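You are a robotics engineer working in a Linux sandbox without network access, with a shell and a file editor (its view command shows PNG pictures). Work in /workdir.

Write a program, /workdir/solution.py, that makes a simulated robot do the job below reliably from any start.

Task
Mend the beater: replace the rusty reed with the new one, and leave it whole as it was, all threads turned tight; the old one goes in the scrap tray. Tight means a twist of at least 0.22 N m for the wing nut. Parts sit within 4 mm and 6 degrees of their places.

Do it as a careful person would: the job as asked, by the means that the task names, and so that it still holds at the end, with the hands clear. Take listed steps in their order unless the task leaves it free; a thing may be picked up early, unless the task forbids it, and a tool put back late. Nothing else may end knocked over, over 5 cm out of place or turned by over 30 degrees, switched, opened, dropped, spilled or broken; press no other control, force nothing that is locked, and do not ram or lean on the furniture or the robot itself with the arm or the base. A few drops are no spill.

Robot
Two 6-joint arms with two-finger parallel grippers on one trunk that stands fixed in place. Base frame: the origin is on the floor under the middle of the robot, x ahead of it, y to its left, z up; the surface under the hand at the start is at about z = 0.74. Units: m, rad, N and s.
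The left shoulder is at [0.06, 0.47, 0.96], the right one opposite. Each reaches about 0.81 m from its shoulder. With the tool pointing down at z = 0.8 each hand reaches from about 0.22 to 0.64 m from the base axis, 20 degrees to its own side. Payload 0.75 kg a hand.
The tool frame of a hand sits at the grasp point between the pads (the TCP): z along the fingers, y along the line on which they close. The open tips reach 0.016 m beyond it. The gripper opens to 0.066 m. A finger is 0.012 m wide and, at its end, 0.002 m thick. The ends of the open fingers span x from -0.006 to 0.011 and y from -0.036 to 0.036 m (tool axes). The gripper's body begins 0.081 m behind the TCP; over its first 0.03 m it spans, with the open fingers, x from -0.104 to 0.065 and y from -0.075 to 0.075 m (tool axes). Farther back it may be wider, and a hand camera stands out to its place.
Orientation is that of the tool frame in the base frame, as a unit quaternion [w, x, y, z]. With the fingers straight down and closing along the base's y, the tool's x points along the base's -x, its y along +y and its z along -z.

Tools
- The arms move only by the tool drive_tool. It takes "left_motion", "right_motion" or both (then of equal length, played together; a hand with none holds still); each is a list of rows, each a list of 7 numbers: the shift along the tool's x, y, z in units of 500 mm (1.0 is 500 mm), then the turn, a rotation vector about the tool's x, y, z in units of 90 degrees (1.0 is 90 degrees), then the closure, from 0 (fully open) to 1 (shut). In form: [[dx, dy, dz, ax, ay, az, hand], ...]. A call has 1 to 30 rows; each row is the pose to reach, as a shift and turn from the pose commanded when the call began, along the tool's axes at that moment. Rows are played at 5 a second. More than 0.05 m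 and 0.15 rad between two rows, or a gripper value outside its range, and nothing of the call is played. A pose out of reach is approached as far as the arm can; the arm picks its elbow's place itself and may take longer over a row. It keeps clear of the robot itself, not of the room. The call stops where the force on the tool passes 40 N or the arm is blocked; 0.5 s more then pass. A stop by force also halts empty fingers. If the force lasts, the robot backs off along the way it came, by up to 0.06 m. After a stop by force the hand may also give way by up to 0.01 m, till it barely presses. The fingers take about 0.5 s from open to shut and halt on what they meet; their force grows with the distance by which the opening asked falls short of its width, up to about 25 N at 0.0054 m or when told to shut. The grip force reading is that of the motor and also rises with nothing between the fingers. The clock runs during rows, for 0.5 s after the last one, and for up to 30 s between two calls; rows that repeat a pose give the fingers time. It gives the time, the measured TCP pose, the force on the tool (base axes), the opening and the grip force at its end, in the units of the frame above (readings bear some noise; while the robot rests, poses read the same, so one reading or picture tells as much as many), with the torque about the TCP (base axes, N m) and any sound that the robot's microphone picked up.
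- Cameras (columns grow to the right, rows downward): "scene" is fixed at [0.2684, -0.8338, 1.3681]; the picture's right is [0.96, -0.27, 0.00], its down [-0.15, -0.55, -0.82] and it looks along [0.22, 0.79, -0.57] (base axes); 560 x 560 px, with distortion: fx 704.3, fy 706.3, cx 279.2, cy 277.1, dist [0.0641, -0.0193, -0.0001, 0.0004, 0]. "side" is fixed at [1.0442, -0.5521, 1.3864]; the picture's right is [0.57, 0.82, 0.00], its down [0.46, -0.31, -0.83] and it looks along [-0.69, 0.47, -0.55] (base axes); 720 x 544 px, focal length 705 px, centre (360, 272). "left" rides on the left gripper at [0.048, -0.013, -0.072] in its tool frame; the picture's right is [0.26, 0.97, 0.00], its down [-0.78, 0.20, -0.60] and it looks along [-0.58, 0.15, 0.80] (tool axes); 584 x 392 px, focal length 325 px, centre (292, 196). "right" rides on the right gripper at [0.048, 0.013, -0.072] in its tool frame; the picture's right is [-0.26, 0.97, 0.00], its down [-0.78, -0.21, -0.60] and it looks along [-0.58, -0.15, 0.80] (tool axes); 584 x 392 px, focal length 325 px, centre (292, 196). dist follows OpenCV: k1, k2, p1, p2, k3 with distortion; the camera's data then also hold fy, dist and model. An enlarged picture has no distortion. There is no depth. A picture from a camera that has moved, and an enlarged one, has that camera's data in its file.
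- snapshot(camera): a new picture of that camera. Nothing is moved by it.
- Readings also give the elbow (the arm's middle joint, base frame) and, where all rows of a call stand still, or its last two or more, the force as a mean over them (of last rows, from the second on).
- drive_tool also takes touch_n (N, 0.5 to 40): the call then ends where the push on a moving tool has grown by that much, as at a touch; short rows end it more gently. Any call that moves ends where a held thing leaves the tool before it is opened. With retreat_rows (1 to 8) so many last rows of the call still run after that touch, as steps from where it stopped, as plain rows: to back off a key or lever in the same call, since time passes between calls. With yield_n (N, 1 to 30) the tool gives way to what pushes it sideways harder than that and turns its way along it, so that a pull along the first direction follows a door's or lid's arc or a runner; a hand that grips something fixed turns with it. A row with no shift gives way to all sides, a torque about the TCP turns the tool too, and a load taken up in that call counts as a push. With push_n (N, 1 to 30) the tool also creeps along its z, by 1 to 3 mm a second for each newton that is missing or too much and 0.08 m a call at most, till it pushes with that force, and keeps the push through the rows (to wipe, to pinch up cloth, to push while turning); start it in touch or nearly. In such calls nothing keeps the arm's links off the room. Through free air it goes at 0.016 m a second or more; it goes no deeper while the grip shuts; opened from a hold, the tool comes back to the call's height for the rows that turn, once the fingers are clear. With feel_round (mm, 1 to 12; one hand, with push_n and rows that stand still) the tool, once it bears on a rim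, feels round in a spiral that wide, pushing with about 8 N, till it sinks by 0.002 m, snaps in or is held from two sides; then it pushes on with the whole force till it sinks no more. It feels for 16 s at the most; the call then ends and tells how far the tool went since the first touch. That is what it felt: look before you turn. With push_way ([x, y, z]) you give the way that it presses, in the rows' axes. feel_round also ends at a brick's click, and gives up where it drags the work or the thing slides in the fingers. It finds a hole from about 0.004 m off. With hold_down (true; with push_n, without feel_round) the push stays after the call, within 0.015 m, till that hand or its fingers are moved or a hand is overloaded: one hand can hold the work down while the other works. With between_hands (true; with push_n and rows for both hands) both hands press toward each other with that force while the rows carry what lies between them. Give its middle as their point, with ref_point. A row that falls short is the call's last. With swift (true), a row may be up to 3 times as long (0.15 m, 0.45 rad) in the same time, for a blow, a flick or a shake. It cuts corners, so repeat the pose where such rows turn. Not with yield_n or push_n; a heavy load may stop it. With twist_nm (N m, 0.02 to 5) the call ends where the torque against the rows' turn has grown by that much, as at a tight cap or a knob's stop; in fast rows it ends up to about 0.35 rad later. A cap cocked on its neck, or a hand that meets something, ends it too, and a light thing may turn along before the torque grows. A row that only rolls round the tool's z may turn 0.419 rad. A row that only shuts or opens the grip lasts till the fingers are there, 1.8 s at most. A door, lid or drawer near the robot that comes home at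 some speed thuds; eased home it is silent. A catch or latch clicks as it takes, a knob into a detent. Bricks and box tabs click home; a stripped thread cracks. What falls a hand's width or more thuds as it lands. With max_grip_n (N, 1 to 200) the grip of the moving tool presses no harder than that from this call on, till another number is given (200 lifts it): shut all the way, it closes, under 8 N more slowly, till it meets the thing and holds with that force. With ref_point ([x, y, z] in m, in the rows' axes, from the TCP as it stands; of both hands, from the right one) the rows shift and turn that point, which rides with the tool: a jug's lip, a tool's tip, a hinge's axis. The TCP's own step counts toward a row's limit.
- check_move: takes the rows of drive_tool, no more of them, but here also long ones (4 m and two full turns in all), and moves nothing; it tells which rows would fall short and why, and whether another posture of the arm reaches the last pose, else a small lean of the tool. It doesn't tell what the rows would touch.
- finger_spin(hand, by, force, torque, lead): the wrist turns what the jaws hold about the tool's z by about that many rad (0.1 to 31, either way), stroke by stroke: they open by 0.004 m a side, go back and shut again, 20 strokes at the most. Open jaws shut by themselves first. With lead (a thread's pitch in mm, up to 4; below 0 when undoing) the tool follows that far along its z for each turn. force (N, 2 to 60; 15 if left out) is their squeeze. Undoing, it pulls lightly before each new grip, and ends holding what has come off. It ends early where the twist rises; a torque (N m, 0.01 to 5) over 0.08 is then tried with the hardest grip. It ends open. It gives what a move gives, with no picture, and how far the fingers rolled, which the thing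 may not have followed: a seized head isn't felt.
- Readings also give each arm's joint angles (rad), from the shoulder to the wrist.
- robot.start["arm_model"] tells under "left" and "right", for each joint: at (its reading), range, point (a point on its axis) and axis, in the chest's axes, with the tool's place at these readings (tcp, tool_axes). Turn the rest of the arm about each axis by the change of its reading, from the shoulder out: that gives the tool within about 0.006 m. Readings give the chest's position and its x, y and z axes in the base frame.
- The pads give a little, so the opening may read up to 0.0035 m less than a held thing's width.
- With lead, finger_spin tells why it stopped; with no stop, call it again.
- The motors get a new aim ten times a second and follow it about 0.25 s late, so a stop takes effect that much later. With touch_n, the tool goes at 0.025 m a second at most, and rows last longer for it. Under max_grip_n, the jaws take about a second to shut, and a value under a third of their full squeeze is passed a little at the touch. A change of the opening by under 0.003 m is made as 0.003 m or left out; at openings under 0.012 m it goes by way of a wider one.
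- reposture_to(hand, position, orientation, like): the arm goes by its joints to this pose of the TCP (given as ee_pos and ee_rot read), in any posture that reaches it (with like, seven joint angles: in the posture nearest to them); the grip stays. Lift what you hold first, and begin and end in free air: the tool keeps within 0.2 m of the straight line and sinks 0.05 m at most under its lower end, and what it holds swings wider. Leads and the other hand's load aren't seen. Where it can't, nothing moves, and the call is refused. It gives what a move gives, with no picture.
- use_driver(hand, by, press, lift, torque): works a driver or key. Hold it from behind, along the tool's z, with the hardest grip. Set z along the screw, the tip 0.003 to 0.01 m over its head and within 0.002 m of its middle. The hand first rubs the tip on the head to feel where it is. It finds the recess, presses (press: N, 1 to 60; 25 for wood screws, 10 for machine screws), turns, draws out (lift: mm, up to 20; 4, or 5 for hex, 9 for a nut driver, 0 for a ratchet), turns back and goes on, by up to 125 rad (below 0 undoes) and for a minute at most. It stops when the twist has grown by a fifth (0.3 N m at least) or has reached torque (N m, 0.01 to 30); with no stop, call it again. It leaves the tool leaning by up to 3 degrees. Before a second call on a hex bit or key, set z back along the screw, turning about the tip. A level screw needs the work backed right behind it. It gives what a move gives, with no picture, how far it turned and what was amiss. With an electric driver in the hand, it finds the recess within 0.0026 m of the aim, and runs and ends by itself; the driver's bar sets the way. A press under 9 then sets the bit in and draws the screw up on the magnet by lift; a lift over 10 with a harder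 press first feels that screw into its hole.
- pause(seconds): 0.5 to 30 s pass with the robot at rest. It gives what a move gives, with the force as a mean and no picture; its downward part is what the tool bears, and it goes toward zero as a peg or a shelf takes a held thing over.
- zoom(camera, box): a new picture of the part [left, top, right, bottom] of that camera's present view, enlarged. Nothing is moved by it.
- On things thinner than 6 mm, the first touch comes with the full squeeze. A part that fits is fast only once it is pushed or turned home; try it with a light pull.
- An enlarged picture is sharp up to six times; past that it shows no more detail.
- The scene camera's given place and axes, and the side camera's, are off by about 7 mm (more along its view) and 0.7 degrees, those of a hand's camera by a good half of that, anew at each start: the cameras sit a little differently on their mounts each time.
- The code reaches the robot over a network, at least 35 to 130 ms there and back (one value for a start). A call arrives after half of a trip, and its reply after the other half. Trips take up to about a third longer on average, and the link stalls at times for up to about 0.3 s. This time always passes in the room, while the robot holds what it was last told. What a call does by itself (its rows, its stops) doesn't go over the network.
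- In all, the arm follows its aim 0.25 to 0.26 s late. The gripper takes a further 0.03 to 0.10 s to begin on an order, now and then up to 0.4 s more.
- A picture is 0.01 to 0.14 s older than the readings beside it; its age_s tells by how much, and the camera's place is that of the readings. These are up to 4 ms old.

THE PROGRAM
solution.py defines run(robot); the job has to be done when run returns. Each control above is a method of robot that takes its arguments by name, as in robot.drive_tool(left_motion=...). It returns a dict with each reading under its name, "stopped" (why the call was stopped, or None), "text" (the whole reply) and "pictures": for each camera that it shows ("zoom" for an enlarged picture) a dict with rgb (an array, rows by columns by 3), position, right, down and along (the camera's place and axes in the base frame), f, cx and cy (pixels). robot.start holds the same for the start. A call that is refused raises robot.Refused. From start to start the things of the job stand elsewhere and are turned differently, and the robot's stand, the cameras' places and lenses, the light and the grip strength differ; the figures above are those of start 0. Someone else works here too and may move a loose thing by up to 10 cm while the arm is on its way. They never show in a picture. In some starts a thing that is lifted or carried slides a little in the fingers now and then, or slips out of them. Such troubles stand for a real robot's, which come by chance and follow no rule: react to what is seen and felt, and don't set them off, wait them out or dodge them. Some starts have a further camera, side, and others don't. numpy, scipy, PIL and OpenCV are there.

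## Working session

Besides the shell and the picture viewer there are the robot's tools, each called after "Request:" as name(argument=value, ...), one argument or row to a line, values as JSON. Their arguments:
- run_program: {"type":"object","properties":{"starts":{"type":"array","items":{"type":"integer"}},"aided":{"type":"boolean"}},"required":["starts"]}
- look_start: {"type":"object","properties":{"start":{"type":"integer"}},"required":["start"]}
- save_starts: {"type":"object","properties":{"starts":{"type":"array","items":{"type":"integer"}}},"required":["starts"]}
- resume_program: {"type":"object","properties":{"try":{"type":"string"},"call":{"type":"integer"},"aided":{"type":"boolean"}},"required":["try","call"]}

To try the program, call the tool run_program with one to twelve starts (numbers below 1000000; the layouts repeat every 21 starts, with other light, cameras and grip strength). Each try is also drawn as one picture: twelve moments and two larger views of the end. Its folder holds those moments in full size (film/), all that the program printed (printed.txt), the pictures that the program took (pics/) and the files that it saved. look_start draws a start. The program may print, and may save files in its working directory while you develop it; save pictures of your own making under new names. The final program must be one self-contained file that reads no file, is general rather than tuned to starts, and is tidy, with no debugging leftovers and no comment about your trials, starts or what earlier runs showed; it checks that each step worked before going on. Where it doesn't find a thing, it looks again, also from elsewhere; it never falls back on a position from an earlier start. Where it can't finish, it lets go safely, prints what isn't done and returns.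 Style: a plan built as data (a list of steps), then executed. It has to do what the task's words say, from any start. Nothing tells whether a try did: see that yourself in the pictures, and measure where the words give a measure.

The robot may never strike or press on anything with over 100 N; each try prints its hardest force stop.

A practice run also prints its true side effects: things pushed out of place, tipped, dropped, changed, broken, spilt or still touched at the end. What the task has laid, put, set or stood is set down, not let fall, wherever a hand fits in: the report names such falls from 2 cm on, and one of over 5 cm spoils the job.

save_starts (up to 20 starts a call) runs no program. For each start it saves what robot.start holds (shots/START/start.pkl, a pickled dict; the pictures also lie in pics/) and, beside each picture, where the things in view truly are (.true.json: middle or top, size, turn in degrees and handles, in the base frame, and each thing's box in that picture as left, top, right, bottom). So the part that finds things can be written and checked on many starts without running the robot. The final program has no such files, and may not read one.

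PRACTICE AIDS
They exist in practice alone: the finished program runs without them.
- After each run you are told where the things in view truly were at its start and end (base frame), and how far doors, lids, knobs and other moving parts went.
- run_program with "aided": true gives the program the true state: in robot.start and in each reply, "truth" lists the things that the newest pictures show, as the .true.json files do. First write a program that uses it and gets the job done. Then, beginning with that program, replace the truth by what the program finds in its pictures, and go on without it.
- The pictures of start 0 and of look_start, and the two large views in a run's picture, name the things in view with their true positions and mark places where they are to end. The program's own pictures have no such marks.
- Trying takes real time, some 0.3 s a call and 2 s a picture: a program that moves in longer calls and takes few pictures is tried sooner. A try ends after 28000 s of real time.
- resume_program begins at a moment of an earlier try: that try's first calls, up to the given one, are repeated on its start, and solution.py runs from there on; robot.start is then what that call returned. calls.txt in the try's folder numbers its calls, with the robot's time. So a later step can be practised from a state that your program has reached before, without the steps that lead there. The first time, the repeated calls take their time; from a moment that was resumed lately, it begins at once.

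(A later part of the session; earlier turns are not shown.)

```bash
cd /workdir; cat src/e_arm.py src/f_bench.py src/z_run.py
```

```text
# ---------------------------------------------------------------- the arms

UPPER_ARM, FOREARM, HAND_LENGTH = np.array([0.0595, 0, 0.3]), 0.3, 0.2
JOINT_AXES = np.array([Z, Y, Y, Z, Y, Z])
JOINT_RANGE = np.array([(-1.7, 1.7), (-1.2, 1.17), (0.55, 2.7), (-1.9, 1.9), (0.3, 2.12), (-2.92, 2.92)])
WEIGHTS = {1: ((0.02, 0, 0.2), 8.0), 2: ((0, 0, 0.15), 7.0), 5: ((0.01, 0, 0.09), 6.0)}    # link: where, N
DROOP = np.array([0, 20, 9, 0, 0, 0]) * 1e-3            # rad by which the joints rest beyond their aim,
DRAG = np.array([1.6, 13, 6, 2.8, 2.5, 4]) * 1e-3       # by which they trail it,
JERK = np.array([1.2, 3, 3.5, 2, 2.5, 2.5]) * 1e-3      # and by which a small step of theirs comes out amiss
RUN_UP = np.array([7, 10, 12, 10, 10, 10]) * 1e-3       # rad that they must move to come to rest alike each time
SLACK = np.array([0.8, 1, 1.2, 2.5, 2, 1.5]) * 1e-3     # rad of the readings' error that change with posture
ROLL = np.eye(6)[5]
WRIST_REACH, FULL_OPENING = 0.59, 0.066
FINGER_TIP = np.array([3.6, 0, 15.4]) * MM
DOWN = turned(Y * np.pi)


def links(q):
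    """The frames after each of the six joints, and the tool's, from the shoulder."""
    frames, here = [], np.eye(4)
    for angle, axis, reach in zip(q, JOINT_AXES, (0 * Z, 0 * Z, UPPER_ARM, FOREARM * Z, 0 * Z, 0 * Z)):
        here = here @ pose(reach, turn(axis * angle))
        frames.append(here)
    return np.array(frames + [here @ pose(HAND_LENGTH * Z)])


def joint_rates(frames, point):
    """How a point of the tool shifts, and the tool turns, with each joint."""
    axes = np.einsum("jab,jb->ja", frames[:6, :3, :3], JOINT_AXES)
    return np.r_[np.cross(axes, point - frames[:6, :3, 3]).T, axes.T]


def joints_for(tool):
    """Joint angles for a tool pose seen from the shoulder, elbow up; the arm is straight where it is too far."""
    wrist = tool[:3, 3] - HAND_LENGTH * tool[:3, 2]
    out, upper = np.hypot(*wrist[:2]), norm(UPPER_ARM)
    bend = np.arccos(np.clip((wrist @ wrist - upper ** 2 - FOREARM ** 2) / (2 * upper * FOREARM), -1, 1))
    kink = np.arctan2(UPPER_ARM[0], UPPER_ARM[2])
    lean = np.arctan2(out, wrist[2]) - np.arctan2(FOREARM * np.sin(bend), upper + FOREARM * np.cos(bend))
    q = [np.arctan2(wrist[1], wrist[0]), lean - kink, bend + kink]
    rest = (turn(Z * q[0]) @ turn(Y * (q[1] + q[2]))).T @ tool[:3, :3]
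    return np.r_[q, np.arctan2(rest[1, 2], rest[0, 2]), np.arccos(np.clip(rest[2, 2], -1, 1)),
                 np.arctan2(rest[2, 1], -rest[2, 0])]


def ease_of(q):
    """How far (rad) the joints stay from their limits; below zero they are beyond them."""
    return min((q - JOINT_RANGE[:, 0]).min(), (JOINT_RANGE[:, 1] - q).min())


class Arm(Thing):
    """An arm, as the tool's true pose. Its value: the joint readings' offsets, their slack, and their sag by load."""

    def __init__(self, belief, side, link):
        self.link, self.sign = link, 1 if side == "left" else -1
        self.shoulder = np.array([0.06, 0.47 * self.sign, 0.96])
        foot = Thing(belief, "shoulder", value=pose(self.shoulder), doubt=doubts(1.2, 1.2, 0.15))
        doubt = np.r_[0.024, 0.02, 0.02, 0.06, 0.045, 0.055, SLACK, 0, 0.0012, 0.003, 0.008, 0.008, 0]
        super().__init__(belief, side, PALM, foot, np.zeros(18), doubt)
        usual, rates = links((0.8 * -self.sign, 0.45, 1.2, 0, 1.45, 0)), np.zeros((3, len(belief.cov)))
        rates[:, self.slot][:, :6] = joint_rates(usual, usual[-1, :3, 3])[:3]
        belief.measure(rates, np.zeros(3), np.full(3, 10 * MM))      # the offsets turn the tool more than they shift it
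        self.fingers = [Thing(belief, "finger", finger(s), self) for s in (-1, 1)]
        s = -self.sign
        mount = np.c_[(-0.256 * s, 0.9667, 0), (-0.7757, -0.2054 * s, -0.5967), (-0.5768, -0.1527 * s, 0.8025)]
        mount = pose((0.048, 0.0129 * s, -0.0723), Rotation.from_matrix(mount).as_matrix())
        self.camera = Thing(belief, side + " camera", (), self, mount, doubts(2.4, 2.4, 0.3, 0.3))
        self.camera.loosen(doubts(up=4.5), own_axes=True)
        self.joints = self.aim = self.cached = self.load = self.grasp = self.held_width = None
        self.offset, self.way, self.opening = DROOP.copy(), np.zeros(6), FULL_OPENING

    stepped = staticmethod(np.add)

    def read(self, reply):
        """Take in the readings."""
        q = np.array(reply[self.name + "_joint angles"])[[0, 1, 3, 4, 5, 6]]
        q *= (-1, 1, 1, -1, 1, -1) if self.name == "left" else 1
        frames = links(q)
        rates = joint_rates(frames, frames[-1, :3, 3])[:3]
        miss = reply[self.name + "_ee_pos"] - self.shoulder - frames[-1, :3, 3]
        q += rates.T @ np.linalg.solve(rates @ rates.T + 0.02 * np.eye(3), miss)
        if self.joints is not None:
            kept = np.exp(-norm((q - self.joints) * (1, 1, 1, 1, 1, 0.1)) / 0.4 - 0.01)
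            scale = np.ones(len(self.belief.cov))
            scale[self.slot][6:12] = kept
            self.belief.cov *= np.outer(scale, scale)
            self.value = self.value * scale[self.slot]
            self.loosen(np.r_[np.zeros(6), SLACK * np.sqrt(1 - kept ** 2), np.zeros(6)])
        self.joints, self.cached = q, None
        self.torques = sum(joint_rates(frames, at(frames[i], where))[2] * -weight * (np.arange(6) <= i)
                           for i, (where, weight) in WEIGHTS.items()) - (0, 6, 2.7, 0, 0, 0)
        self.width, self.twist = reply[self.name + "_width"], -frames[-1, :3, 2] @ reply[self.name + "_torque"]
        for s, thing in zip((-1, 1), self.fingers):
            thing.value = pose(Y * s * self.width / 2)

    @property
    def errors(self):
        return self.value[:6] + self.value[6:12] + self.value[12:] * self.torques

    @property
    def frames(self):
        if self.cached is None or self.cached[0] is not self.value:
            self.cached = self.value, links(self.joints + self.errors)
        return self.parent.pose @ self.cached[1]

    @property
    def pose(self):
        return self.frames[-1]

    def own_rates(self):
        rates = joint_rates(self.frames, np.zeros(3))
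        return np.c_[rates, rates, rates * self.torques]

    def solids(self, q=None):
        frames = self.frames if q is None else self.parent.pose @ links(q + self.errors)
        return [(PALM, frames[-1])] + [(shape, frames[i]) for i, shape in LINKS.items()]

    def finger_solids(self, tool, opening):
        return [(thing.shape, tool @ pose(Y * s * opening / 2)) for s, thing in zip((-1, 1), self.fingers)]

    def body(self, q):
        """The arm with its fingers and its load, as they would be at these readings."""
        solids = self.solids(q)
        move = solids[0][1] @ inv(self.pose)
        riders = [thing for thing in self.belief.things if thing is not self and thing.rides_on(self)]
        return solids + [(shape, move @ where) for thing in riders for shape, where in thing.solids()]

    def solve(self, target):
        """The joint readings at which the tool would truly be at this pose."""
        return joints_for(inv(self.parent.pose) @ target) - self.errors

    def ease(self, target):
        return ease_of(self.solve(target))

    def hoisted(self, target, height):
        """The pose so far above another, drawn in where the arm is too short."""
        target = raised(target, height)
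        wrist = at(target, -HAND_LENGTH * Z) - self.shoulder
        excess = max(np.hypot(*wrist[:2]) - np.sqrt(max(WRIST_REACH ** 2 - wrist[2] ** 2, 0.04)), 0)
        return pose(-excess * unit(wrist * (1, 1, 0))) @ target

    def backed(self, tool, distance):
        """A tool pose drawn back from what the fingers are round: up, unless the hand lies over."""
        upright = abs(tool[2, 1]) < np.sin(12 * DEG) and tilt_of(tool) > 138 * DEG
        back = raised(tool, distance) if upright else tool @ pose(-Z * distance)
        return self.hoisted(back, 0) if distance > 0.03 else back

    def commanded(self, aim=None):
        return pose(self.shoulder) @ links(self.aim if aim is None else aim)[-1]

    def synchronise(self):
        """Make the commanded pose a known one."""
        self.aim, self.offset = self.joints - DROOP, DROOP.copy()
        x, y, z, w = Rotation.from_matrix(self.commanded()[:3, :3]).as_quat()
        self.link.call("reposture_to", hand=self.name, position=self.commanded()[:3, 3].tolist(),
                       orientation=[float(v) for v in (w, x, y, z)])

    def drive(self, aims, openings=None, **options):
        """Play joint aims, a row each; gives why the robot stopped, if it did."""
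        openings = np.broadcast_to(self.opening if openings is None else openings, len(aims))
        for first in range(0, len(aims), 30):
            start, rows, spin = inv(self.commanded()), [], np.zeros(3)
            for aim, opening in zip(aims[first:first + 30], openings[first:]):
                step = start @ self.commanded(aim)
                short = turn_of(step)
                spin = min(short, short - 2 * np.pi * unit(short), key=lambda v: norm(v - spin))
                rows.append(np.r_[step[:3, 3] / 0.5, spin / (np.pi / 2), 1 - opening / FULL_OPENING].tolist())
                last, self.opening = aim, float(opening)
            stopped = self.link.call("drive_tool", **{self.name + "_motion": rows}, **options)["stopped"]
            self.aim = self.joints - self.offset if stopped else last
            if stopped:
                return stopped
        return None

    def follow(self, path, holds=1, free=True, **options):
        """Lead the joints through readings, aiming past each by what its friction keeps back."""
        aims, here, before = [], self.joints, self.aim
        for q in path:
            moves = np.abs(q - here) > 0.0012
            self.way, here = np.where(moves, np.sign(q - here), self.way), np.where(moves, q, here)
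            aim = here - self.offset + DRAG * self.way
            step = gap(self.commanded(before), self.commanded(aim))
            count = int(max(norm(step[:3]) / 0.047, norm(step[3:]) / 0.14)) + 1
            aims += [before + (aim - before) * (i + 1) / count for i in range(count)]
            before = aim
        stopped = self.drive(aims + [before] * holds, **options)
        if free and not stopped:
            self.offset = self.joints - self.aim + DRAG * self.way
        return stopped

    def line(self, *targets, speed=0.1, **options):
        """Take the tool straight through poses (m/s)."""
        path = []
        for start, target in zip((self.pose,) + targets, targets):
            step = gap(start, target)
            count = int(max(norm(step[:3]) / speed, norm(step[3:]) / min(6 * speed, 0.55)) * 5) + 1
            path += [self.solve(nudged(start, step * (i + 1) / count)) for i in range(count)]
        if any(np.abs(b - a).max() > 0.6 or ease_of(b) < -0.15 for a, b in zip([self.joints] + path, path)):
            raise Trouble(f"the {self.name} arm cannot go straight there")
        return self.follow(path, **options)

    def swing(self, route, speed=0.2):
        """Take the joints straight through these readings."""
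        path = []
        for start, end in zip([self.joints] + route, route):
            distance = norm(links(end)[-1, :3, 3] - links(start)[-1, :3, 3])
            count = int(max(distance / speed, np.abs(end - start).max() / 0.6) * 5) + 1
            path += list(np.linspace(start, end, count + 1)[1:])
        self.offset = (self.offset + DROOP) / 2
        return self.follow(path)

    def rolled(self, angle, pace=0.4):
        """Aims that turn the tool about its own axis, by so many rad a row at most."""
        return list(np.linspace(self.aim, self.aim + ROLL * angle, int(abs(angle) / pace) + 2)[1:])

    def grip(self, opening, rows=1, **options):
        return self.drive([self.aim] * rows, opening, **options)

    def misses(self, target, points):
        """By how much points of the tool and its turn miss a pose, and how that changes with each joint."""
        frames = self.frames
        now = at(frames[-1], points)
        rates = [joint_rates(frames, point) for point in now]
        return (np.r_[(at(target, points) - now).ravel(), gap(frames[-1], target)[3:]],
                np.concatenate([r[:3] for r in rates] + [rates[0][3:]]))

    def settle(self, target, points, across, up, lean, tries):
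        """Work the tool's points to within so many mm of their places, by as few joints as will do."""
        allowed = np.r_[np.tile((across, across, up), len(points)) * MM, [lean * DEG] * 3]
        for _ in range(tries):
            miss, rates = self.misses(target, points)
            miss, rates = miss / allowed, rates / allowed[:, None]
            if np.linalg.norm(miss.reshape(-1, 3), axis=1).max() < 1:
                break
            choices = []
            for used in itertools.product((0, 1), repeat=6):
                part = rates * used
                step = np.linalg.solve(part.T @ part + 100 * np.eye(6), part.T @ miss)
                jerk = JERK * np.where(np.sign(step) == self.way, 1, 1.6)
                if any(used) and np.all(np.abs(step[np.flatnonzero(used)]) > 0.0012):
                    choices.append((norm(part @ step - miss) ** 2 + 0.5 * np.sum((part * jerk) ** 2), step))
            stopped = choices and self.follow([self.joints + min(choices, key=lambda c: c[0])[1]])
            if stopped:
                return stopped
        return None

    def approach(self, target, points, across, up, tries=5):
        """Come down to a pose, the same way again and again, until the tool's points land within so many mm."""
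        q = self.solve(target)
        back = self.solve(raised(target, 0.009)) - q
        way = np.where(back > 0, -1, 1)
        back = -way * np.maximum(np.abs(back), RUN_UP)
        aim = q - self.offset + DRAG * way
        for attempt in range(tries):
            ramp = [aim + back * share for share in (0.8, 0.6, 0.45, 0.3, 0.15, 0, 0)]
            stopped = self.drive([aim + back - 2 * DRAG * way] * 2 + ramp)
            if stopped:
                return stopped
            self.way, self.offset = way, self.joints - aim + DRAG * way
            miss = (at(target, points) - at(self.pose, points)) / MM
            if np.hypot(*miss.T[:2]).max() < across * (1 + 0.1 * attempt) and np.abs(miss[:, 2]).max() < up:
                break
            aim = aim + (q - self.joints) * (0.7 if attempt else 1)
        return None


class Link:
    """The robot, with both arms kept up to date from each of its replies."""

    def __init__(self, robot, belief):
        self.robot, self.reply = robot, robot.start
        self.arms = [Arm(belief, side, self) for side in ("left", "right")]
        for arm in self.arms:
            arm.read(robot.start)

    def call(self, tool, **arguments):
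        reply = getattr(self.robot, tool)(**arguments)
        if "left_ee_pos" in reply:
            self.reply = reply
            for arm in self.arms:
                arm.read(reply)
        return reply


# ---------------------------------------------------------------- the bench and how it is watched

TABLE_HEIGHT = 0.74
CAP_SEAT, REED_SEAT, BLOCK_SEAT = pose(Z * 0.111), pose(Z * 0.030), pose(Z * 0.010)
STUD_SPAN, STUD_TOP, THREAD_TOP, NUT_SEAT = 0.129, 0.147, 0.141, 0.135
MOVED, NUDGED = doubts(22, yaw=7), doubts(5, yaw=2)
CELL, MAP_CORNER, MAP_SIZE = 0.005, np.array([0.1, -0.6]), (140, 240)


def corners(things):
    return np.concatenate([at(thing.pose, part.corners) for thing in things for part in thing.shape])


class Mat:
    """A map of where the bare mat has been seen."""

    cells = np.dstack([np.moveaxis(np.indices(MAP_SIZE), 0, 2) * CELL + MAP_CORNER, np.full(MAP_SIZE, TABLE_HEIGHT)])

    def __init__(self):
        self.bare = np.zeros(MAP_SIZE, np.uint8)

    def add(self, view):
        colours = view.read(view.pixels(self.cells), cv2.GaussianBlur(view.rgb, (0, 0), 1.2))
        green = (likeness("mat", colours) > 0.7) & (colours[..., 1] > 35)
        self.bare |= cv2.morphologyEx(green.astype(np.uint8), cv2.MORPH_OPEN, np.ones((3, 3)))

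    def add_under(self, thing):
        own = at(inv(thing.pose), self.cells)[..., :2]
        self.bare |= np.all(np.abs(own) < thing.shape[0].corners[:, :2].max(axis=0) + 0.012, axis=2)

    def margins(self, shape, places):
        """How far inside the mat a shape stays at each of these poses."""
        bare = cv2.morphologyEx(self.bare, cv2.MORPH_CLOSE, np.ones((3, 3)))
        depth = cv2.distanceTransform(np.pad(bare, 1), cv2.DIST_L2, 5)[1:-1, 1:-1] * CELL
        dots, places = np.concatenate([part.dots for part in shape]), np.array(places)
        points = dots @ places[:, :2, :3].transpose(0, 2, 1) + places[:, None, :2, 3]
        cells = np.clip(((points - MAP_CORNER) / CELL).round().astype(int), 0, np.array(MAP_SIZE) - 1)
        return depth[cells[..., 0], cells[..., 1]].min(axis=1)


class Bench:
    """The arms, the cameras and the things of the job."""

    def __init__(self, robot):
        self.belief = belief = Belief()
        self.link, self.mat = Link(robot, belief), Mat()
        self.arms = self.left, self.right = self.link.arms
        picture = robot.start["pictures"]["scene"]
        axes = Rotation.from_matrix(np.c_[picture["right"], picture["down"], picture["along"]]).as_matrix()
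        self.scene = Thing(belief, "scene camera", value=pose(picture["position"], axes), doubt=doubts(5, 5, 0.5, 0.5))
        self.scene.loosen(doubts(up=9), own_axes=True)
        self.lenses = {camera: View(robot.start["pictures"][camera.name.split()[0]], camera)
                       for camera in (self.scene, self.left.camera, self.right.camera)}
        self.table = Thing(belief, "table", value=pose(Z * TABLE_HEIGHT), doubt=doubts(up=1.5))
        self.frame = Thing(belief, "beater", FRAME, self.table)
        self.cap = Thing(belief, "cap", CAP, self.frame, CAP_SEAT, doubts(0.1))
        self.nuts = {name: Thing(belief, name + " nut", NUT, self.frame, pose((0, s * STUD_SPAN, NUT_SEAT)), doubts(yaw=3))
                     for name, s in (("left", 1), ("right", -1))}
        self.old_reed = Thing(belief, "rusty reed", reed_shape("dark"), self.frame, REED_SEAT, doubts(0.3))
        self.block = Thing(belief, "reed block", BLOCK, self.table)
        self.new_reed = Thing(belief, "new reed", reed_shape("blue"), self.block, BLOCK_SEAT, doubts(0.7, 0.3, 0.3, 0.3))
        self.tray = Thing(belief, "scrap tray", TRAY, self.table)
        for thing in (self.frame, self.block, self.tray):
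            self.mark_found(thing, False)

    def mark_found(self, thing, found):
        for other in self.belief.things:
            if other.rides_on(thing):
                other.found = bool(found)

    def base_of(self, thing):
        """What stands on the table, or is held, and bears a thing."""
        return thing if thing.parent is self.table or thing.parent in self.arms else self.base_of(thing.parent)

    def group(self, thing):
        """What is looked for to tell where a thing is."""
        if thing is self.frame:
            return [thing] + [self.cap] * (self.cap.parent is thing and self.cap.found)
        if thing is self.block:
            return [self.new_reed] * (self.new_reed.parent is thing) + [thing]
        return [thing]

    def view(self, camera, points=None):
        """A new picture; with points, enlarged round them as far as that shows more."""
        name, lens = camera.name.split()[0], self.lenses[camera]
        if points is not None:
            pixels = np.clip(lens.pixels(points), 0, lens.size)
            scale = lens.focal[0] / np.linalg.norm(points - camera.pose[:3, 3], axis=1).mean()
            times = min((lens.size / (np.ptp(pixels, axis=0) + 0.03 * scale)).min(), 3000 / scale, 6)
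            if times > 1.25:
                half = lens.size / times / 2
                middle = np.clip((pixels.min(axis=0) + pixels.max(axis=0)) / 2, half, lens.size - half)
                window = [int(v) for v in np.r_[middle - half, middle + half].round()]
                return View(self.link.call("zoom", camera=name, box=window)["pictures"]["zoom"], camera)
        return View(self.link.call("snapshot", camera=name)["pictures"][name], camera)

    def see(self, view, things, need=0.72):
        """Take in what the view tells of things that belong together; gives whether they showed."""
        sighting = in_view(view, things) and sight(view, things)
        good = bool(sighting) and sighting.is_good(need)
        if good:
            self.belief.restore(sighting.state)
        return good

    def see_again(self, view, thing, doubt, pivot=None, need=0.72):
        """The same for a thing that may have been moved by about so much; it takes clear signs to believe that."""
        before, things, fits = self.belief.state(), self.group(thing), []
        if not in_view(view, things):
            return False
        for share in (0, 0.2, 1, 0.25):
            self.belief.restore(before)
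            if share == 0.25:                         # once more, from where the widest fit took it
                thing.value = fits[-1][0].state[0][self.belief.things.index(thing)]
            thing.loosen(share * doubt, pivot)
            fits.append((sight(view, things), self.belief.state(), need if share <= 0.2 else max(need, 0.8)))
            if fits[0][0].share > 0.96 and fits[0][0].surprise < 8:
                break
        fits = [(fit, state) for fit, state, least in fits if fit.is_good(least)]
        best = max((fit.score for fit, _ in fits), default=0)
        self.belief.restore(next((state for fit, state in fits if fit.score + 0.1 * fit.count + 3 > best), before))
        return bool(fits) and self.see(view, things, need)

    def lies(self, part, parent, value):
        """The ways in which a part may have come to lie about a pose on its parent, each with its doubt."""
        if part.shape is NUT:
            return [(value @ turned(Z * yaw * DEG), doubts(1.5, 2, 2, 20)) for yaw in (0, 60, 120)]
        if part is not self.cap:
            return [(value, doubts(2, 2, 2, 2))]
        if parent is self.frame:                      # home, or caught on the studs
            return [(CAP_SEAT, doubts(1, 1, 0.5, 0.5))] + [
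                (raised(CAP_SEAT, 0.022) @ turned(X * tilt * DEG), doubts(3, 10, 4, 2)) for tilt in (-6, 0, 6)]
        place = flat(*at(value, 0.012 * Z)[:2], 0, yaw_of(value))
        return [(place @ tumbled(roll), doubts(8, 0.5, 0.3, 3)) for roll in (0, 90)] + [
            (raised(place, 0.006) @ tumbled(roll), doubts(8, 7, 6, 3)) for roll in range(0, 180, 30)]

    def tell_faces(self, view):
        """Tell the cap's grooved underside from its plain top; gives whether the view shows either well enough."""
        cap = self.cap
        facing = unit(at(inv(cap.pose), view.camera.pose[:3, 3]) - 0.012 * Z)[2]
        along, across = np.mgrid[-100:101:5, -14:15] * MM
        points = at(cap.pose, np.dstack([across, along, np.full(along.shape, 0.012 + 0.0125 * np.sign(facing))]))
        shown = view.inside(view.pixels(points)) & ~view.hidden(points.reshape(-1, 3), 0.002).reshape(along.shape)
        rows = points[shown.all(axis=1)]
        if abs(facing) < 0.4 or len(rows) < 12:
            return False
        shade = np.median(np.log(view.read(view.pixels(rows)).sum(axis=2) + 10), axis=0)
        grooved = min(shade[:4].max(), shade[-4:].max()) - shade[7:-7].min() > 0.15
        if grooved == (facing > 0):
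            cap.value = cap.value @ tumbled(180)
        return True

    def hubs(self, view, near, reach):
        """Poses where a view shows something like a nut's top, a ring round a dark hole; the likeliest first."""
        offsets = np.moveaxis(np.mgrid[-reach:reach:MM, -reach:reach:MM], 0, 2)
        points = np.dstack([offsets + near[:2, 3], np.full(offsets.shape[:2], self.table.pose[2, 3] + 0.011)])
        picture = np.log(view.read(view.pixels(points))[..., ::2].sum(axis=2) + 30)
        radius = np.hypot(*np.mgrid[-10:11, -10:11])
        hole, ring, round_it = (cv2.filter2D(picture, -1, zone / zone.sum())
                                for zone in (radius < 2.3, (radius > 4) & (radius < 6.5), (radius > 8) & (radius < 10)))
        score, found = np.minimum(ring - hole, 2 * (ring - round_it) + 0.3), []
        for nut in self.nuts.values():
            score[np.linalg.norm(points - nut.pose[:3, 3], axis=2) < 0.02 * nut.found] = 0
        while len(found) < 5 and score.max() > 0.1:
            found.append(points.reshape(-1, 3)[np.argmax(score)])
            score[np.linalg.norm(points - found[-1], axis=2) < 0.01] = 0
        return [flat(*point, yaw * DEG) for point in found for yaw in range(0, 180, 30)]

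    def search(self, view, thing, near, reach):
        """Look for a thing that stands on the table, outward from a pose."""
        before, small = self.belief.state(), thing.shape is NUT
        if small:
            places, doubt = self.hubs(view, near, reach), doubts(1.5, yaw=12)
        else:
            steps = itertools.product(np.arange(-4, 5) * 0.12, np.arange(-4, 5) * 0.12, np.array([0, 40, -40, 90]) * DEG)
            steps = sorted((s for s in steps if np.hypot(*s[:2]) <= reach), key=lambda s: np.hypot(*s[:2]) + 0.12 * abs(s[2]))
            places, doubt = [pose((x, y, 0)) @ near @ turned(Z * yaw) for x, y, yaw in steps], doubts(44, yaw=14)
        self.mark_found(thing, True)

        def tried(value, spread):
            self.belief.restore(before)
            thing.place(value, spread, self.table)
            if not view.inside(view.pixels(thing.pose[:3, 3]), -40):
                return None
            sighting = sight(view, self.group(thing))
            self.belief.restore(sighting.state)
            sighting.value = thing.value
            outline = sum(Marks(view, part, anywhere=True).outline.sum() for part in self.group(thing))
            whole = sighting.count > 0.4 * outline and thing.pose[0, 3] > 0.19
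            return sighting if whole and sighting.count > (20 if small else 40) and sighting.share > 0.45 else None

        best = None
        for place in places:
            if 0.19 < place[0, 3] < 0.7 and (small or not (best and best.share > 0.87)):
                first = tried(flat(*place[:2, 3], 0, yaw_of(place)), doubt)
                if first:
                    lies = self.lies(thing, self.table, first.value) if thing is self.cap else [(first.value, 0.3 * doubt)]
                    best = max(filter(None, [best, first] + [tried(*lie) for lie in lies]), key=lambda s: s.score)
        found = best is not None and best.share > 0.72
        self.belief.restore(best.state if found else before)
        self.mark_found(thing, found)
        return found


PLAN = [("find the beater", Job.survey),
        ("find the new reed", lambda job: job.locate(job.block, -0.22)),
        ("find the scrap tray", lambda job: job.locate(job.tray, 0.27)),
        ("bring the beater within reach", Job.fetch_beater),
        ("take off the right nut", lambda job: job.unscrew("right")),
        ("take off the left nut", lambda job: job.unscrew("left")),
        ("take off the cap", Job.remove_cap),
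        ("lay the rusty reed in the tray", Job.scrap_reed),
        ("set the new reed in the frame", Job.fit_reed),
        ("put the cap back", Job.fit_cap),
        ("screw the right nut on tight", lambda job: job.screw_on("right")),
        ("screw the left nut on tight", lambda job: job.screw_on("left")),
        ("put the beater back in its place", Job.return_beater),
        ("take the hands clear", Job.clear_hands)]
TRIES = 5


def carry_out(robot, job, words, step):
    """Try a step until it has worked; gives whether it did."""
    for attempt in range(TRIES):
        try:
            if attempt:
                job.recover()
            step(job)
            return True
        except (Trouble, robot.Refused) as trouble:
            print(f"Trying to {words}: {trouble}.")
    return False


def run(robot):
    job = Job(robot)
    for number, (words, step) in enumerate(PLAN):
        if not carry_out(robot, job, words, step):
            for arm in job.arms:
                with contextlib.suppress(Trouble, robot.Refused):
                    job.put_down(arm)
            print("Not done: " + "; ".join(words for words, _ in PLAN[number:]) + ".")
            return
    print("The beater is mended.")
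```

```bash
cd /workdir; cat src/g_moves.py src/h_plans.py
```

```text
# ---------------------------------------------------------------- getting about

HOIST, HOISTS = 0.035, list(itertools.product(range(8), repeat=2))


def hand(place=(0, 0, 0), heading=0.0, lean=0.0):
    """A tool pose with the fingers down, then swung toward where the camera looks."""
    return flat(*place, heading) @ turned(-Y * lean) @ DOWN


class Mover(Bench):
    """Takes the arms about without touching anything, and finds places to look from."""

    def __init__(self, robot):
        super().__init__(robot)
        self.keep_out = []

    def other(self, arm):
        return self.right if arm is self.left else self.left

    def surroundings(self, *skipped):
        """All solids but those of these things and of what rides on them."""
        things = [thing for thing in self.belief.things if not any(thing.rides_on(skip) for skip in skipped)]
        return [solid for thing in things for solid in thing.solids()] + [(FURNITURE, self.table.pose)] + self.keep_out

    def route(self, arm, target, margin=0.028):
        """Joint readings that lead to a pose with so much room to spare, the lowest such way; or None."""
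        bases = [thing for thing in self.belief.things if thing.parent is self.table and thing.found] + [self.other(arm)]
        obstacles = [[solid for thing in self.belief.things if thing.rides_on(base) for solid in thing.solids()]
                     for base in bases] + [[(FURNITURE, self.table.pose)]] + [[solid] for solid in self.keep_out]
        obstacles, end = [Solids(solids) for solids in obstacles], arm.solve(target)

        def rooms(q):
            body = Solids(arm.body(q))
            return np.array([body.room(obstacle) for obstacle in obstacles])

        ends = [(links(q)[-1, :2, 3], rooms(q)) for q in (arm.joints, end)]
        if ends[1][1].min() < -0.002 or ease_of(end) < -0.05:
            return None

        @functools.cache
        def clear(a, b):
            count = int(max(norm(links(a)[-1, :3, 3] - links(b)[-1, :3, 3]) / 0.02, np.abs(np.subtract(b, a)).max() / 0.12))
            for q in np.linspace(a, b, count + 2)[1:]:
                need = np.minimum(*(room + 0.2 * norm(links(q)[-1, :2, 3] - place) for place, room in ends))
                if np.any(rooms(q) < np.minimum(need, margin) - 0.003):
                    return False
            return True

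        ups, downs = ([np.clip(arm.solve(arm.hoisted(place, HOIST * i)), *JOINT_RANGE.T) for i in range(1, 8)]
                      for place in (arm.pose, target))
        lows, aside = np.array([arm.pose[2, 3], target[2, 3]]), arm.solve(self.rest_pose(arm))
        head_on = np.clip(arm.solve(arm.hoisted(target @ pose(-0.1 * Z), 0)), *JOINT_RANGE.T)
        for detour in ([], [aside], [head_on], [np.r_[aside[:3], q[3:]] for q in (arm.joints, end)]):
            for up, down in sorted(HOISTS, key=lambda both: max(lows + HOIST * np.array(both)) + 0.001 * sum(both)):
                route = ups[:up] + detour + downs[:down][::-1] + [end]
                if all(clear(tuple(a), tuple(b)) for a, b in zip([arm.joints] + route, route)):
                    return route
        return None

    def travel(self, arm, target):
        route = self.route(arm, target)
        if route is None and self.rest(self.other(arm)):
            route = self.route(arm, target)
        route = route or self.route(arm, target, 0.012)
        if route is None:
            raise Trouble(f"the {arm.name} arm finds no free way")
        self.check(arm, arm.swing(route, 0.12 if arm.load else 0.22))

    def check(self, arm, stopped):
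        if stopped:
            raise Trouble(f"the {arm.name} arm was stopped: {stopped}")

    @staticmethod
    def rest_pose(arm):
        return hand((0.3, 0.38 * arm.sign, 1.1), -50 * DEG * arm.sign, 8 * DEG)

    def rest(self, arm):
        """Take an empty hand out of the way; gives whether it moved."""
        away = norm(gap(arm.pose, self.rest_pose(arm))[:3]) > 0.05 and not arm.load
        route = away and self.route(arm, self.rest_pose(arm))
        if route:
            self.check(arm, arm.swing(route, 0.25))
        return bool(route)

    def clear_hands(self):
        for arm in sorted(self.arms, key=lambda arm: -abs(arm.pose[1, 3])):
            self.rest(arm)

    def vantages(self, arm, points, heading, slope, distance, leeway):
        """Tool poses from which the arm's camera sees the points, the best first.

        It looks, as nearly as may be, along that heading, by that slope off the vertical and from that far;
        the heading may be missed by so many degrees."""
        lens, mount, found = self.lenses[arm.camera], arm.camera.value, []
        screens, middle = self.other(arm).solids(), (points.min(axis=0) + points.max(axis=0)) / 2
        swerves = [s for s in (0, 15, -15, 30, -30, 50, -50, 75, -75, 110, -110, 180) if abs(s) <= leeway]
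        changes = itertools.product(swerves, (0, -12, 12, -25, 25), (1, 1.2, 0.85, 1.45, 1.8), (0.4, 0.2, 0))
        for swerve, tip, scale, above in changes:
            way = mount[:3, :3] @ unit(Z - above * Y)
            axes = hand((0, 0, 0), heading + swerve * DEG, slope + tip * DEG - np.arccos(way[2]))[:3, :3]
            eye = middle - axes @ way * distance * scale
            tool = pose(eye - axes @ mount[:3, 3], axes)
            if arm.ease(tool) > 0.03:
                shown = lens.inside(lens.pixels(points, tool @ mount), 15)
                shown &= ~blocked(eye, points, screens + arm.finger_solids(tool, arm.width), 0.002)
                found.append((abs(swerve) / 60 + abs(tip) / 25 + 2.5 * abs(np.log(scale)) - 4 * shown.mean(), tool))
        return [tool for _, tool in sorted(found, key=lambda option: option[0])]

    def go_to_look(self, arm, points, heading, slope, distance, reserved=(), leeway=180):
        """Take a free arm's camera to the best such place that it can get to; gives whether there was one."""
        around, barred = Solids(self.surroundings(arm) + list(reserved)), []
        for tool in [] if arm.load else self.vantages(arm, points, heading, slope, distance, leeway):
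            fresh = all(norm(tool[:3, 3] - place) > 0.04 for place in barred)
            if fresh and len(barred) < 10 and Solids(arm.body(arm.solve(tool))).room(around) > 0.025:
                route = self.route(arm, tool)
                if route:
                    self.check(arm, arm.swing(route))
                    return True
                barred.append(tool[:3, 3])
        return False

    def nearest_arm(self, thing):
        return min(self.arms, key=lambda arm: norm(arm.shoulder - thing.pose[:3, 3]) + bool(arm.load))

    def verify(self, thing):
        """Have a hand's camera look at a thing from two sides; gives whether it showed, or None without a look."""
        arm = self.nearest_arm(thing)
        points, small, shown = corners(self.group(thing)), thing.shape is NUT, []
        for heading in (-90 * arm.sign, 0):
            if self.go_to_look(arm, points, heading * DEG, 30 * DEG, 0.2 if small else 0.32):
                view = self.view(arm.camera, points if small else None)
                shown.append(self.see_again(view, thing, MOVED))
                self.mat.add(view)
        self.rest(arm)
        return any(shown) if shown else None

    def examine(self, part):
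        """Look at a part that may have fallen from side after side; gives whether one view bore out another."""
        arm, parent, points, blanks = self.nearest_arm(part), part.parent, corners([part]), 0
        self.rest(self.other(arm))
        self.mark_found(part, False)
        for heading in np.array([-25, -85, 25, -130, -55, 0]) * DEG * arm.sign:
            if blanks < 2 and self.go_to_look(arm, points, heading, 42 * DEG, 0.3, leeway=30):
                view, value = self.view(arm.camera, points if part.shape is NUT else None), part.value
                self.see_again(view, self.frame if parent is self.table else parent, NUDGED)
                if part.found and self.see(view, [part], need=0.82):
                    if part is not self.cap or self.tell_faces(view):
                        return True
                    continue
                before, fits = self.belief.state(), []
                self.mark_found(part, True)
                for lie in self.lies(part, parent, value):
                    part.place(*lie)
                    fits.append(sight(view, [part]))
                    self.belief.restore(before)
                best = max(fits, key=lambda fit: fit.score)
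                self.belief.restore(best.state if best.is_good(0.72) else before)
                self.mark_found(part, best.is_good(0.72))
                blanks = 0 if part.found else blanks + 1
        self.mark_found(part, False)
        return False

    def views_round(self, place, reach, distance):
        """Views of the table round a place: the scene camera's, then each hand's from several sides."""
        region = place + min(0.7 * reach, 0.15) * np.array([X, -X, Y, -Y])
        self.clear_hands()
        yield self.view(self.scene, region + Z * 0.05 if reach < 0.2 else None)
        for side, arm in itertools.product((0, -70, 70), sorted(self.arms, key=lambda arm: norm(arm.shoulder - place))):
            self.rest(self.other(arm))
            if self.go_to_look(arm, region, (side - 30 * arm.sign) * DEG, 30 * DEG, distance):
                yield self.view(arm.camera)

    def find(self, thing, near, reach=0.15, verify=None):
        """Search for a thing round a pose, view by view, till what is found stands up to a closer look."""
        self.mark_found(thing, False)
        for view in self.views_round(near[:3, 3], reach, 0.3 if thing.shape is NUT else 0.36):
            before = self.belief.state()
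            if self.search(view, thing, near, reach):
                if (verify or self.verify)(thing) is not False:
                    return
                self.belief.restore(before)
                self.mark_found(thing, False)
        raise Trouble(f"the {thing.name} is not to be found")


# ---------------------------------------------------------------- choosing grasps and places

# The tool's pose on a thing, what speaks against it, and the hand's opening when it holds and when it comes or goes.
Grasp = collections.namedtuple("Grasp", "tool cost width opening")
# A kind of thing's proper grasps and those for an awkward lie, how far it is lifted out and its room on the mat.
Handling = collections.namedtuple("Handling", "grasps makeshifts lift space")


def pinches(top, depth, width, opening, offsets=(0,), headings=(90, -90), lie=np.eye(4)):
    """Grasps across a thing as it lies; the fingers reach so many mm below its top, if the hand's body lets them."""
    found = []
    for offset, lean, heading in itertools.product(offsets, range(-24, 37, 6), headings):
        tool = hand((0, offset * MM, 0), heading * DEG, lean * DEG) @ pose(-FINGER_TIP)
        clearance = min(at(tool, part.corners)[:, 2].min() for part in PALM) / MM
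        reach = min(depth - 5 * abs(np.sin(lean * DEG)), clearance - 9)
        cost = 0.3 * (lean / 45) ** 2 + 0.3 * (offset / 30) ** 2 + 0.1 * (lean < 0) + 0.015 * (depth - reach)
        cost += 0.2 * abs(np.cos(heading * DEG))
        found.append(Grasp(inv(lie) @ raised(tool, (top - reach) * MM), cost, width * MM, opening * MM))
    return found


def is_from_top(grasp):
    return grasp.tool[2, 2] < -0.6


REED_DEPTH, REED_WIDTH, WING_SPAN, NUT_OPENING, CRAMPED = 36, 0.012, 0.04, 0.053, 2.0
FOR_FRAME = Handling(pinches(135, 21, 34, 58), [], 0.012, [])
ANY_LIE = [grasp._replace(cost=grasp.cost + 0.05 * left)
           for roll, top, width in ((0, 24, 34), (90, 34, 24), (180, 24, 34), (270, 34, 24)) for left in (3.5, 12)
           for grasp in pinches(top, top - left, width, width + 22, (-17, 17, -30, 30) + (0,) * (not roll), lie=tumbled(roll))]
FOR_CAP = Handling(pinches(24, 20.5, 34, 56), ANY_LIE, 0.05,
                   [box(25, 154, (3, 60)), box(52, 30, (3, 80)), box(78, 30, (80, 200))])
FOR_REED = Handling(pinches(90, REED_DEPTH, 12, 40, (0, -13, 13, -26, 26)), [], 0.04, [box(30, 122, (3, 95))])
FOR_NUT = Handling([Grasp(hand(Z * 0.0185, heading), 0, WING_SPAN, NUT_OPENING) for heading in (0, np.pi)],
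                   pinches(21, 18, 14.6, 30, headings=(90, -90, 65, -65, 115, -115)), 0.03, [box(20, 46, (3, 40))])
TRAY_FLOOR, TRAY_SIDE, REED_HEIGHT, LAST_LEAN = 0.004, 0.0595, 0.09, 76 * DEG


class Planner(Mover):
    """Works out which arm holds what, how, and where things are put."""

    def handling(self, thing):
        return (FOR_FRAME if thing is self.frame else FOR_CAP if thing is self.cap
                else FOR_NUT if thing.shape is NUT else FOR_REED)

    def seat(self, thing):
        """Where a part is put on the frame; a nut, at the start of its thread."""
        if thing.shape is NUT:
            return pose((0, STUD_SPAN if thing is self.nuts["left"] else -STUD_SPAN, THREAD_TOP))
        return CAP_SEAT if thing is self.cap else REED_SEAT

    def neighbours(self, *things):
        """What stands on the table besides these things."""
        return Solids([solid for solid in self.surroundings(*self.arms, *things) if solid[0] is not FURNITURE])

    def choose(self, thing, stations, gone=(), near=(), grasps=None):
        """The cost, arm and grasp that best serve to hold a thing at all these poses; None if there is none.

        What is gone will be out of the way by then; the fingers may come close to what is near.
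        A cost of CRAMPED or more means that there is next to no room or reach to spare."""
        held, options = thing.parent in self.arms and not grasps, []
        for arm in [thing.parent] if held else self.arms:
            own = [arm.grasp._replace(tool=inv(thing.value), cost=0)] if held else None
            for grasp in own or grasps or self.handling(thing).grasps:
                eases = (arm.ease(place @ grasp.tool) for place in stations)
                eases = list(itertools.takewhile(lambda ease: ease > -0.02, eases))
                if len(eases) == len(stations):
                    options.append((grasp.cost + max(0.35 - min(eases), 0) + CRAMPED * (min(eases) < 0.06), arm, grasp))
        if not options:
            return None
        wide = Solids(self.surroundings(*self.arms, thing, *gone))
        close = self.neighbours(thing, *gone, *near)
        found = []
        for cost, arm, grasp in sorted(options, key=lambda option: option[0])[:400 if grasps else 30]:
            rooms = (min(Solids(arm.solids(arm.solve(place @ grasp.tool))).room(wide),
                         Solids(arm.finger_solids(place @ grasp.tool, grasp.opening)).room(close) + 0.005)
                     for place in stations)
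            rooms = list(itertools.takewhile(lambda room: room > 0.002 * (not held), rooms))
            roomy = len(rooms) == len(stations) and min(rooms) >= 0.007
            if len(rooms) == len(stations) and (roomy or not found):
                if held or not grasp.width or is_from_top(grasp) or self.meeting(thing, arm, grasp):
                    found.append((cost + CRAMPED * (not roomy), arm, grasp))
                    if roomy:
                        break
        return min(found, key=lambda option: option[0], default=None)

    def ways_out(self, thing, place):
        """A thing's poses from its place out into the free; a reed leaves the frame over the posts, to the front."""
        if self.handling(thing) is FOR_REED and norm(gap(self.frame.pose @ REED_SEAT, place)[:3]) < 0.02:
            return [place, raised(place, 0.091), pose(-0.045 * self.frame.pose[:3, 0]) @ raised(place, 0.105)]
        return [place, raised(place, self.handling(thing).lift)]

    def spot(self, thing, gone=()):
        """The cost, arm and grasp for laying a thing aside, and the free place on the mat for it; or None."""
        here, space, reserved = thing.pose, self.handling(thing).space, []
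        if thing.shape is NUT and self.cap.parent is self.old_reed.parent is self.frame:
            for_cap = self.spot(self.cap, [nut for nut in self.nuts.values() if nut.parent is not self.table])
            reserved = [(FOR_CAP.space, for_cap[3])] if for_cap else []
        yaws = np.arange(0, 360, 45) * DEG if thing.shape is NUT else yaw_of(here) + np.arange(-60, 61, 15) * DEG
        if thing is self.cap and thing.parent is not self.frame:
            yaws = np.r_[-45:46:15, 135:226:15] * DEG
        places = [flat(x, here[1, 3] + y, self.table.pose[2, 3], yaw) for x in np.arange(0.215, 0.62, 0.015)
                  for y in np.arange(-0.3, 0.31, 0.02) for yaw in yaws]
        margins = self.mat.margins(thing.shape, places)
        around = Solids(self.surroundings(*self.arms, thing, *gone) + reserved)
        edgy = 4 * np.maximum(0.035 - margins, 0) + 4 * np.maximum(0.26 - np.array(places)[:, 0, 3], 0)
        weights = (1, 1, 0, 0, 0, 0.1 * (thing is self.cap))
        ranked = sorted(np.flatnonzero(margins > 0.012), key=lambda i: norm(gap(here, places[i]) * weights) + edgy[i])
        free = ((places[i], edgy[i]) for i in ranked if Solids([(space, places[i])]).room(around) > 0.002)
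        start = [] if thing.parent in self.arms else self.ways_out(thing, here)
        found = []
        for place, drawback in itertools.islice(free, 60 if start else 2000):
            stations = [raised(place, -0.006), raised(place, 0.03)]
            choice = self.choose(thing, start + stations, gone)
            if choice and not start:                  # it has to be picked up again in the proper way
                again = self.choose(thing, stations, gone, grasps=self.handling(thing).grasps)
                choice = again and (max(choice[0], again[0]),) + choice[1:]
            found += [(choice[0] + drawback,) + choice[1:] + (place,)] if choice else []
            if sum(option[0] < CRAMPED for option in found) >= (8 if start else 40) or (choice and choice[0] < 0.1):
                break
        return min(found, key=lambda option: option[0], default=None)

    def meeting(self, part, giver, hold):
        """Where a hand with this hold on a part can pass it to the other, low down, and that one's grasp; or None."""
        taker, around = self.other(giver), Solids(self.surroundings(*self.arms, part))
        held = Solids([(PALM, hold.tool)] + giver.finger_solids(hold.tool, hold.opening))
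        rooms = ((held.room(Solids([(PALM, g.tool)] + taker.finger_solids(g.tool, g.opening))), g)
                 for g in self.handling(part).makeshifts if is_from_top(g))
        grasps = [grasp._replace(cost=grasp.cost - 20 * min(room, 0.02)) for room, grasp in rooms if room > 0.008]
        for height in np.arange(0.94, 1.2, 0.06):
            options = []
            for x, *angles in itertools.product((0.33, 0.42), range(-150, 0, 30), range(0, 76, 15), range(0, 360, 30)):
                heading, lean, roll = np.array(angles) * DEG
                give = hand((x, 0, height), heading * giver.sign, lean) @ turned(Z * roll)
                if giver.ease(give) > 0.15 and giver.ease(give @ pose(-0.06 * Z)) > 0.05:
                    for grasp in grasps:
                        take = give @ inv(hold.tool) @ grasp.tool
                        if taker.ease(take) > 0.15 and taker.ease(taker.backed(take, 0.08)) > 0.08:
                            options.append((grasp.cost - min(taker.ease(take), giver.ease(give), 0.4), give, take, grasp))
            for _, give, take, grasp in sorted(options, key=lambda option: option[0])[:30]:
                giving = giver.solids(giver.solve(give)) + [(part.shape, give @ inv(hold.tool))]
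                taking = [solid for by in (0, 0.024, 0.08) for solid in taker.solids(taker.solve(taker.backed(take, by)))]
                if Solids(giving).room(Solids(taking)) > 0.008 and Solids(giving + taking).room(around) > 0.03:
                    return give, grasp
        return None

    def raking(self, part):
        """The cost, arm and pose for fingertips that draw a part away from the beater, and that shift; or None."""
        points, away = corners([part]), unit(np.cross(part.pose[:3, 1], Z))
        middle = np.r_[points.mean(axis=0)[:2], points[:, 2].max()]
        distance = away @ (middle - self.frame.pose[:3, 3])
        away, way = away * np.sign(distance), 0.1 - abs(distance)
        heading, behind, grasps = np.arctan2(-away[1], -away[0]), np.ptp(points @ away) / 2 + 0.012, []
        for (back, down), lean, flip in itertools.product(((behind, 0.003), (0.005, 0)), (10, 20, 30, 40), (0, np.pi)):
            tool = hand(middle - back * away - down * Z, heading, lean * DEG) @ turned(Z * flip) @ pose(-FINGER_TIP)
            grasps.append(Grasp(inv(part.pose) @ tool, lean / 200 + 0.5 * (not down), 0, FULL_OPENING))
        shift = (way + 0.005) * away
        choice = way > 0.01 and self.choose(part, [part.pose, pose(shift) @ part.pose], grasps=grasps)
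        return choice + (shift,) if choice else None

    def tipping(self, place, side, lean):
        """The shifts of the open hand by which a reed that leans in the tray is let down on the lower finger's tip."""
        def edge(angle):
            return REED_HEIGHT * (side * np.sin(angle) * self.tray.pose[:3, 0] + np.cos(angle) * Z)
        reed = self.old_reed
        depth = REED_HEIGHT - at(inv(reed.value), FINGER_TIP)[2] if reed.parent in self.arms else REED_DEPTH * MM
        out = max(depth - 0.015, 0) * place[:3, 2]
        first = lean + np.arcsin((FULL_OPENING - REED_WIDTH) / 2 / REED_HEIGHT)
        return [pose(out + edge(angle) - edge(first)) @ place for angle in np.linspace(first, LAST_LEAN, 4)]

    def scrap_place(self, gone=()):
        """The cost, arm and grasp for the rusty reed, where it is leant in the tray and how it is let down; or None."""
        reed, found = self.old_reed, []
        start = [] if reed.parent in self.arms else self.ways_out(reed, reed.pose)
        for side, lean, flip in itertools.product((1, -1), np.array((20, 8)) * DEG, (0, np.pi)):
            foot = (-side * (TRAY_SIDE - 0.012), 0, TRAY_FLOOR + 0.004 * np.sin(lean))
            place = self.tray.pose @ pose(foot, turn(Y * side * lean) @ turn(Z * flip))
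            path = self.tipping(place, side, lean)
            choice = self.choose(reed, start + [raised(place, 0.04), place, path[-1]], gone, [self.tray])
            found += [(choice[0] + 0.1 * (lean < 0.2),) + choice[1:] + (place, path)] if choice else []
        return min(found, key=lambda option: option[0], default=None)

    def seat_for(self, part, gone=()):
        """The cost, arm and grasp for putting a part on the frame, and its seat, any way round; or None."""
        start = [] if part.parent in self.arms else self.ways_out(part, part.pose)
        seats = [self.seat(part) @ turned(Z * yaw * DEG) for yaw in range(0, 360, 30 if part.shape is NUT else 180)]
        choices = [(self.choose(part, start + self.ways_out(part, self.frame.pose @ seat), gone), seat) for seat in seats]
        return min((choice + (seat,) for choice, seat in choices if choice), key=lambda option: option[0], default=None)

    def slide_choice(self, place, least=0.008):
        """The cost, arm and grasp for sliding the beater to a place, and a pose to pass on the way; or None."""
        here, around = self.frame.pose, self.neighbours(self.frame)
        choice, step = self.choose(self.frame, [here, raised(here, 0.02), place]), gap(here, place)

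        def room(where):
            return Solids([(FRAME, where)]).room(around)

        ample = min(0.02, room(here), room(place))
        best, most = None, min(least, 0.7 * ample)
        for aside, share, turning in itertools.product((0, 10, -10, 22, -22, 35, -35, 50, -50), (0.5, 0.25, 0.75), (0, 1, -1)):
            if choice and most < ample - 0.002:
                via = nudged(here, np.r_[step[:3] * share + Y * aside * MM, step[3:] * np.clip(share + 0.5 * turning, 0, 1)])
                rooms = (room(nudged(end, gap(end, via) * k)) for k in (1, 0.5, 0.25, 0.75) for end in (here, place))
                rooms = list(itertools.takewhile(lambda found: found > most + 0.001, rooms))
                if len(rooms) == 8:
                    best, most = via, min(rooms)
        return None if best is None else choice + (best,)

    def effort(self):
        """What speaks against doing the job with the beater where it is."""
        nuts, total = list(self.nuts.values()), 0.0
        for plan in (lambda: self.seat_for(self.new_reed, nuts + [self.cap, self.old_reed]),
                     lambda: self.scrap_place(nuts + [self.cap]), lambda: self.spot(self.cap, nuts),
                     lambda: self.spot(nuts[0]), lambda: self.spot(nuts[1])):
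            choice = plan()
            if choice is None:
                return np.inf
            total += choice[0]
        return total

    def work_place(self):
        """Where on the mat the arms can best work on the beater; None if that is where it stands."""
        here, kept = self.frame.pose, self.frame.value
        places = [flat(x, here[1, 3] + y, here[2, 3], yaw * DEG) for x in np.arange(0.35, 0.5, 0.01)
                  for y in np.arange(-0.12, 0.121, 0.015) for yaw in (0, 10, -10, 20, -20)]

        def drawback(place):
            points = at(place, (STUD_SPAN * Y, -STUD_SPAN * Y, 0 * Y))[:, :2]
            far = np.array([np.linalg.norm(points - arm.shoulder[:2], axis=1) for arm in self.arms])
            return (5 * np.maximum(far[:, :2].min(axis=0) - 0.53, 0).sum() + 3 * np.maximum(far[:, 2] - 0.58, 0).sum()
                    + norm(gap(here, place) * (0.5, 0.5, 0, 0, 0, 0.3)))

        around = self.neighbours(self.frame)
        margins = self.mat.margins(FRAME[1:], places)         # at a pinch, the foot's rim may stand over the edge
        ranked = sorted((drawback(place) + 8 * max(0.035 - margin, 0), i)
                        for i, (place, margin) in enumerate(zip(places, margins)) if margin > 0.003)
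        free = (places[i] for _, i in ranked if Solids([(FRAME, places[i])]).room(around) > 0.015)
        found = [(self.effort(), None)]
        for place in itertools.islice(free, 60):
            if sum(effort < CRAMPED for effort, _ in found) > 3 or found[0][0] < 0.3:
                break
            choice = self.slide_choice(place)
            self.frame.value = inv(self.table.pose) @ place
            effort = self.effort() + choice[0] + 0.2 if choice else np.inf
            self.frame.value = kept
            found += [(effort, place)] * bool(effort < np.inf)
        effort, place = min(found, key=lambda option: option[0])
        if effort == np.inf:
            raise Trouble("there is no place where the arms reach all parts of the beater")
        return place
```

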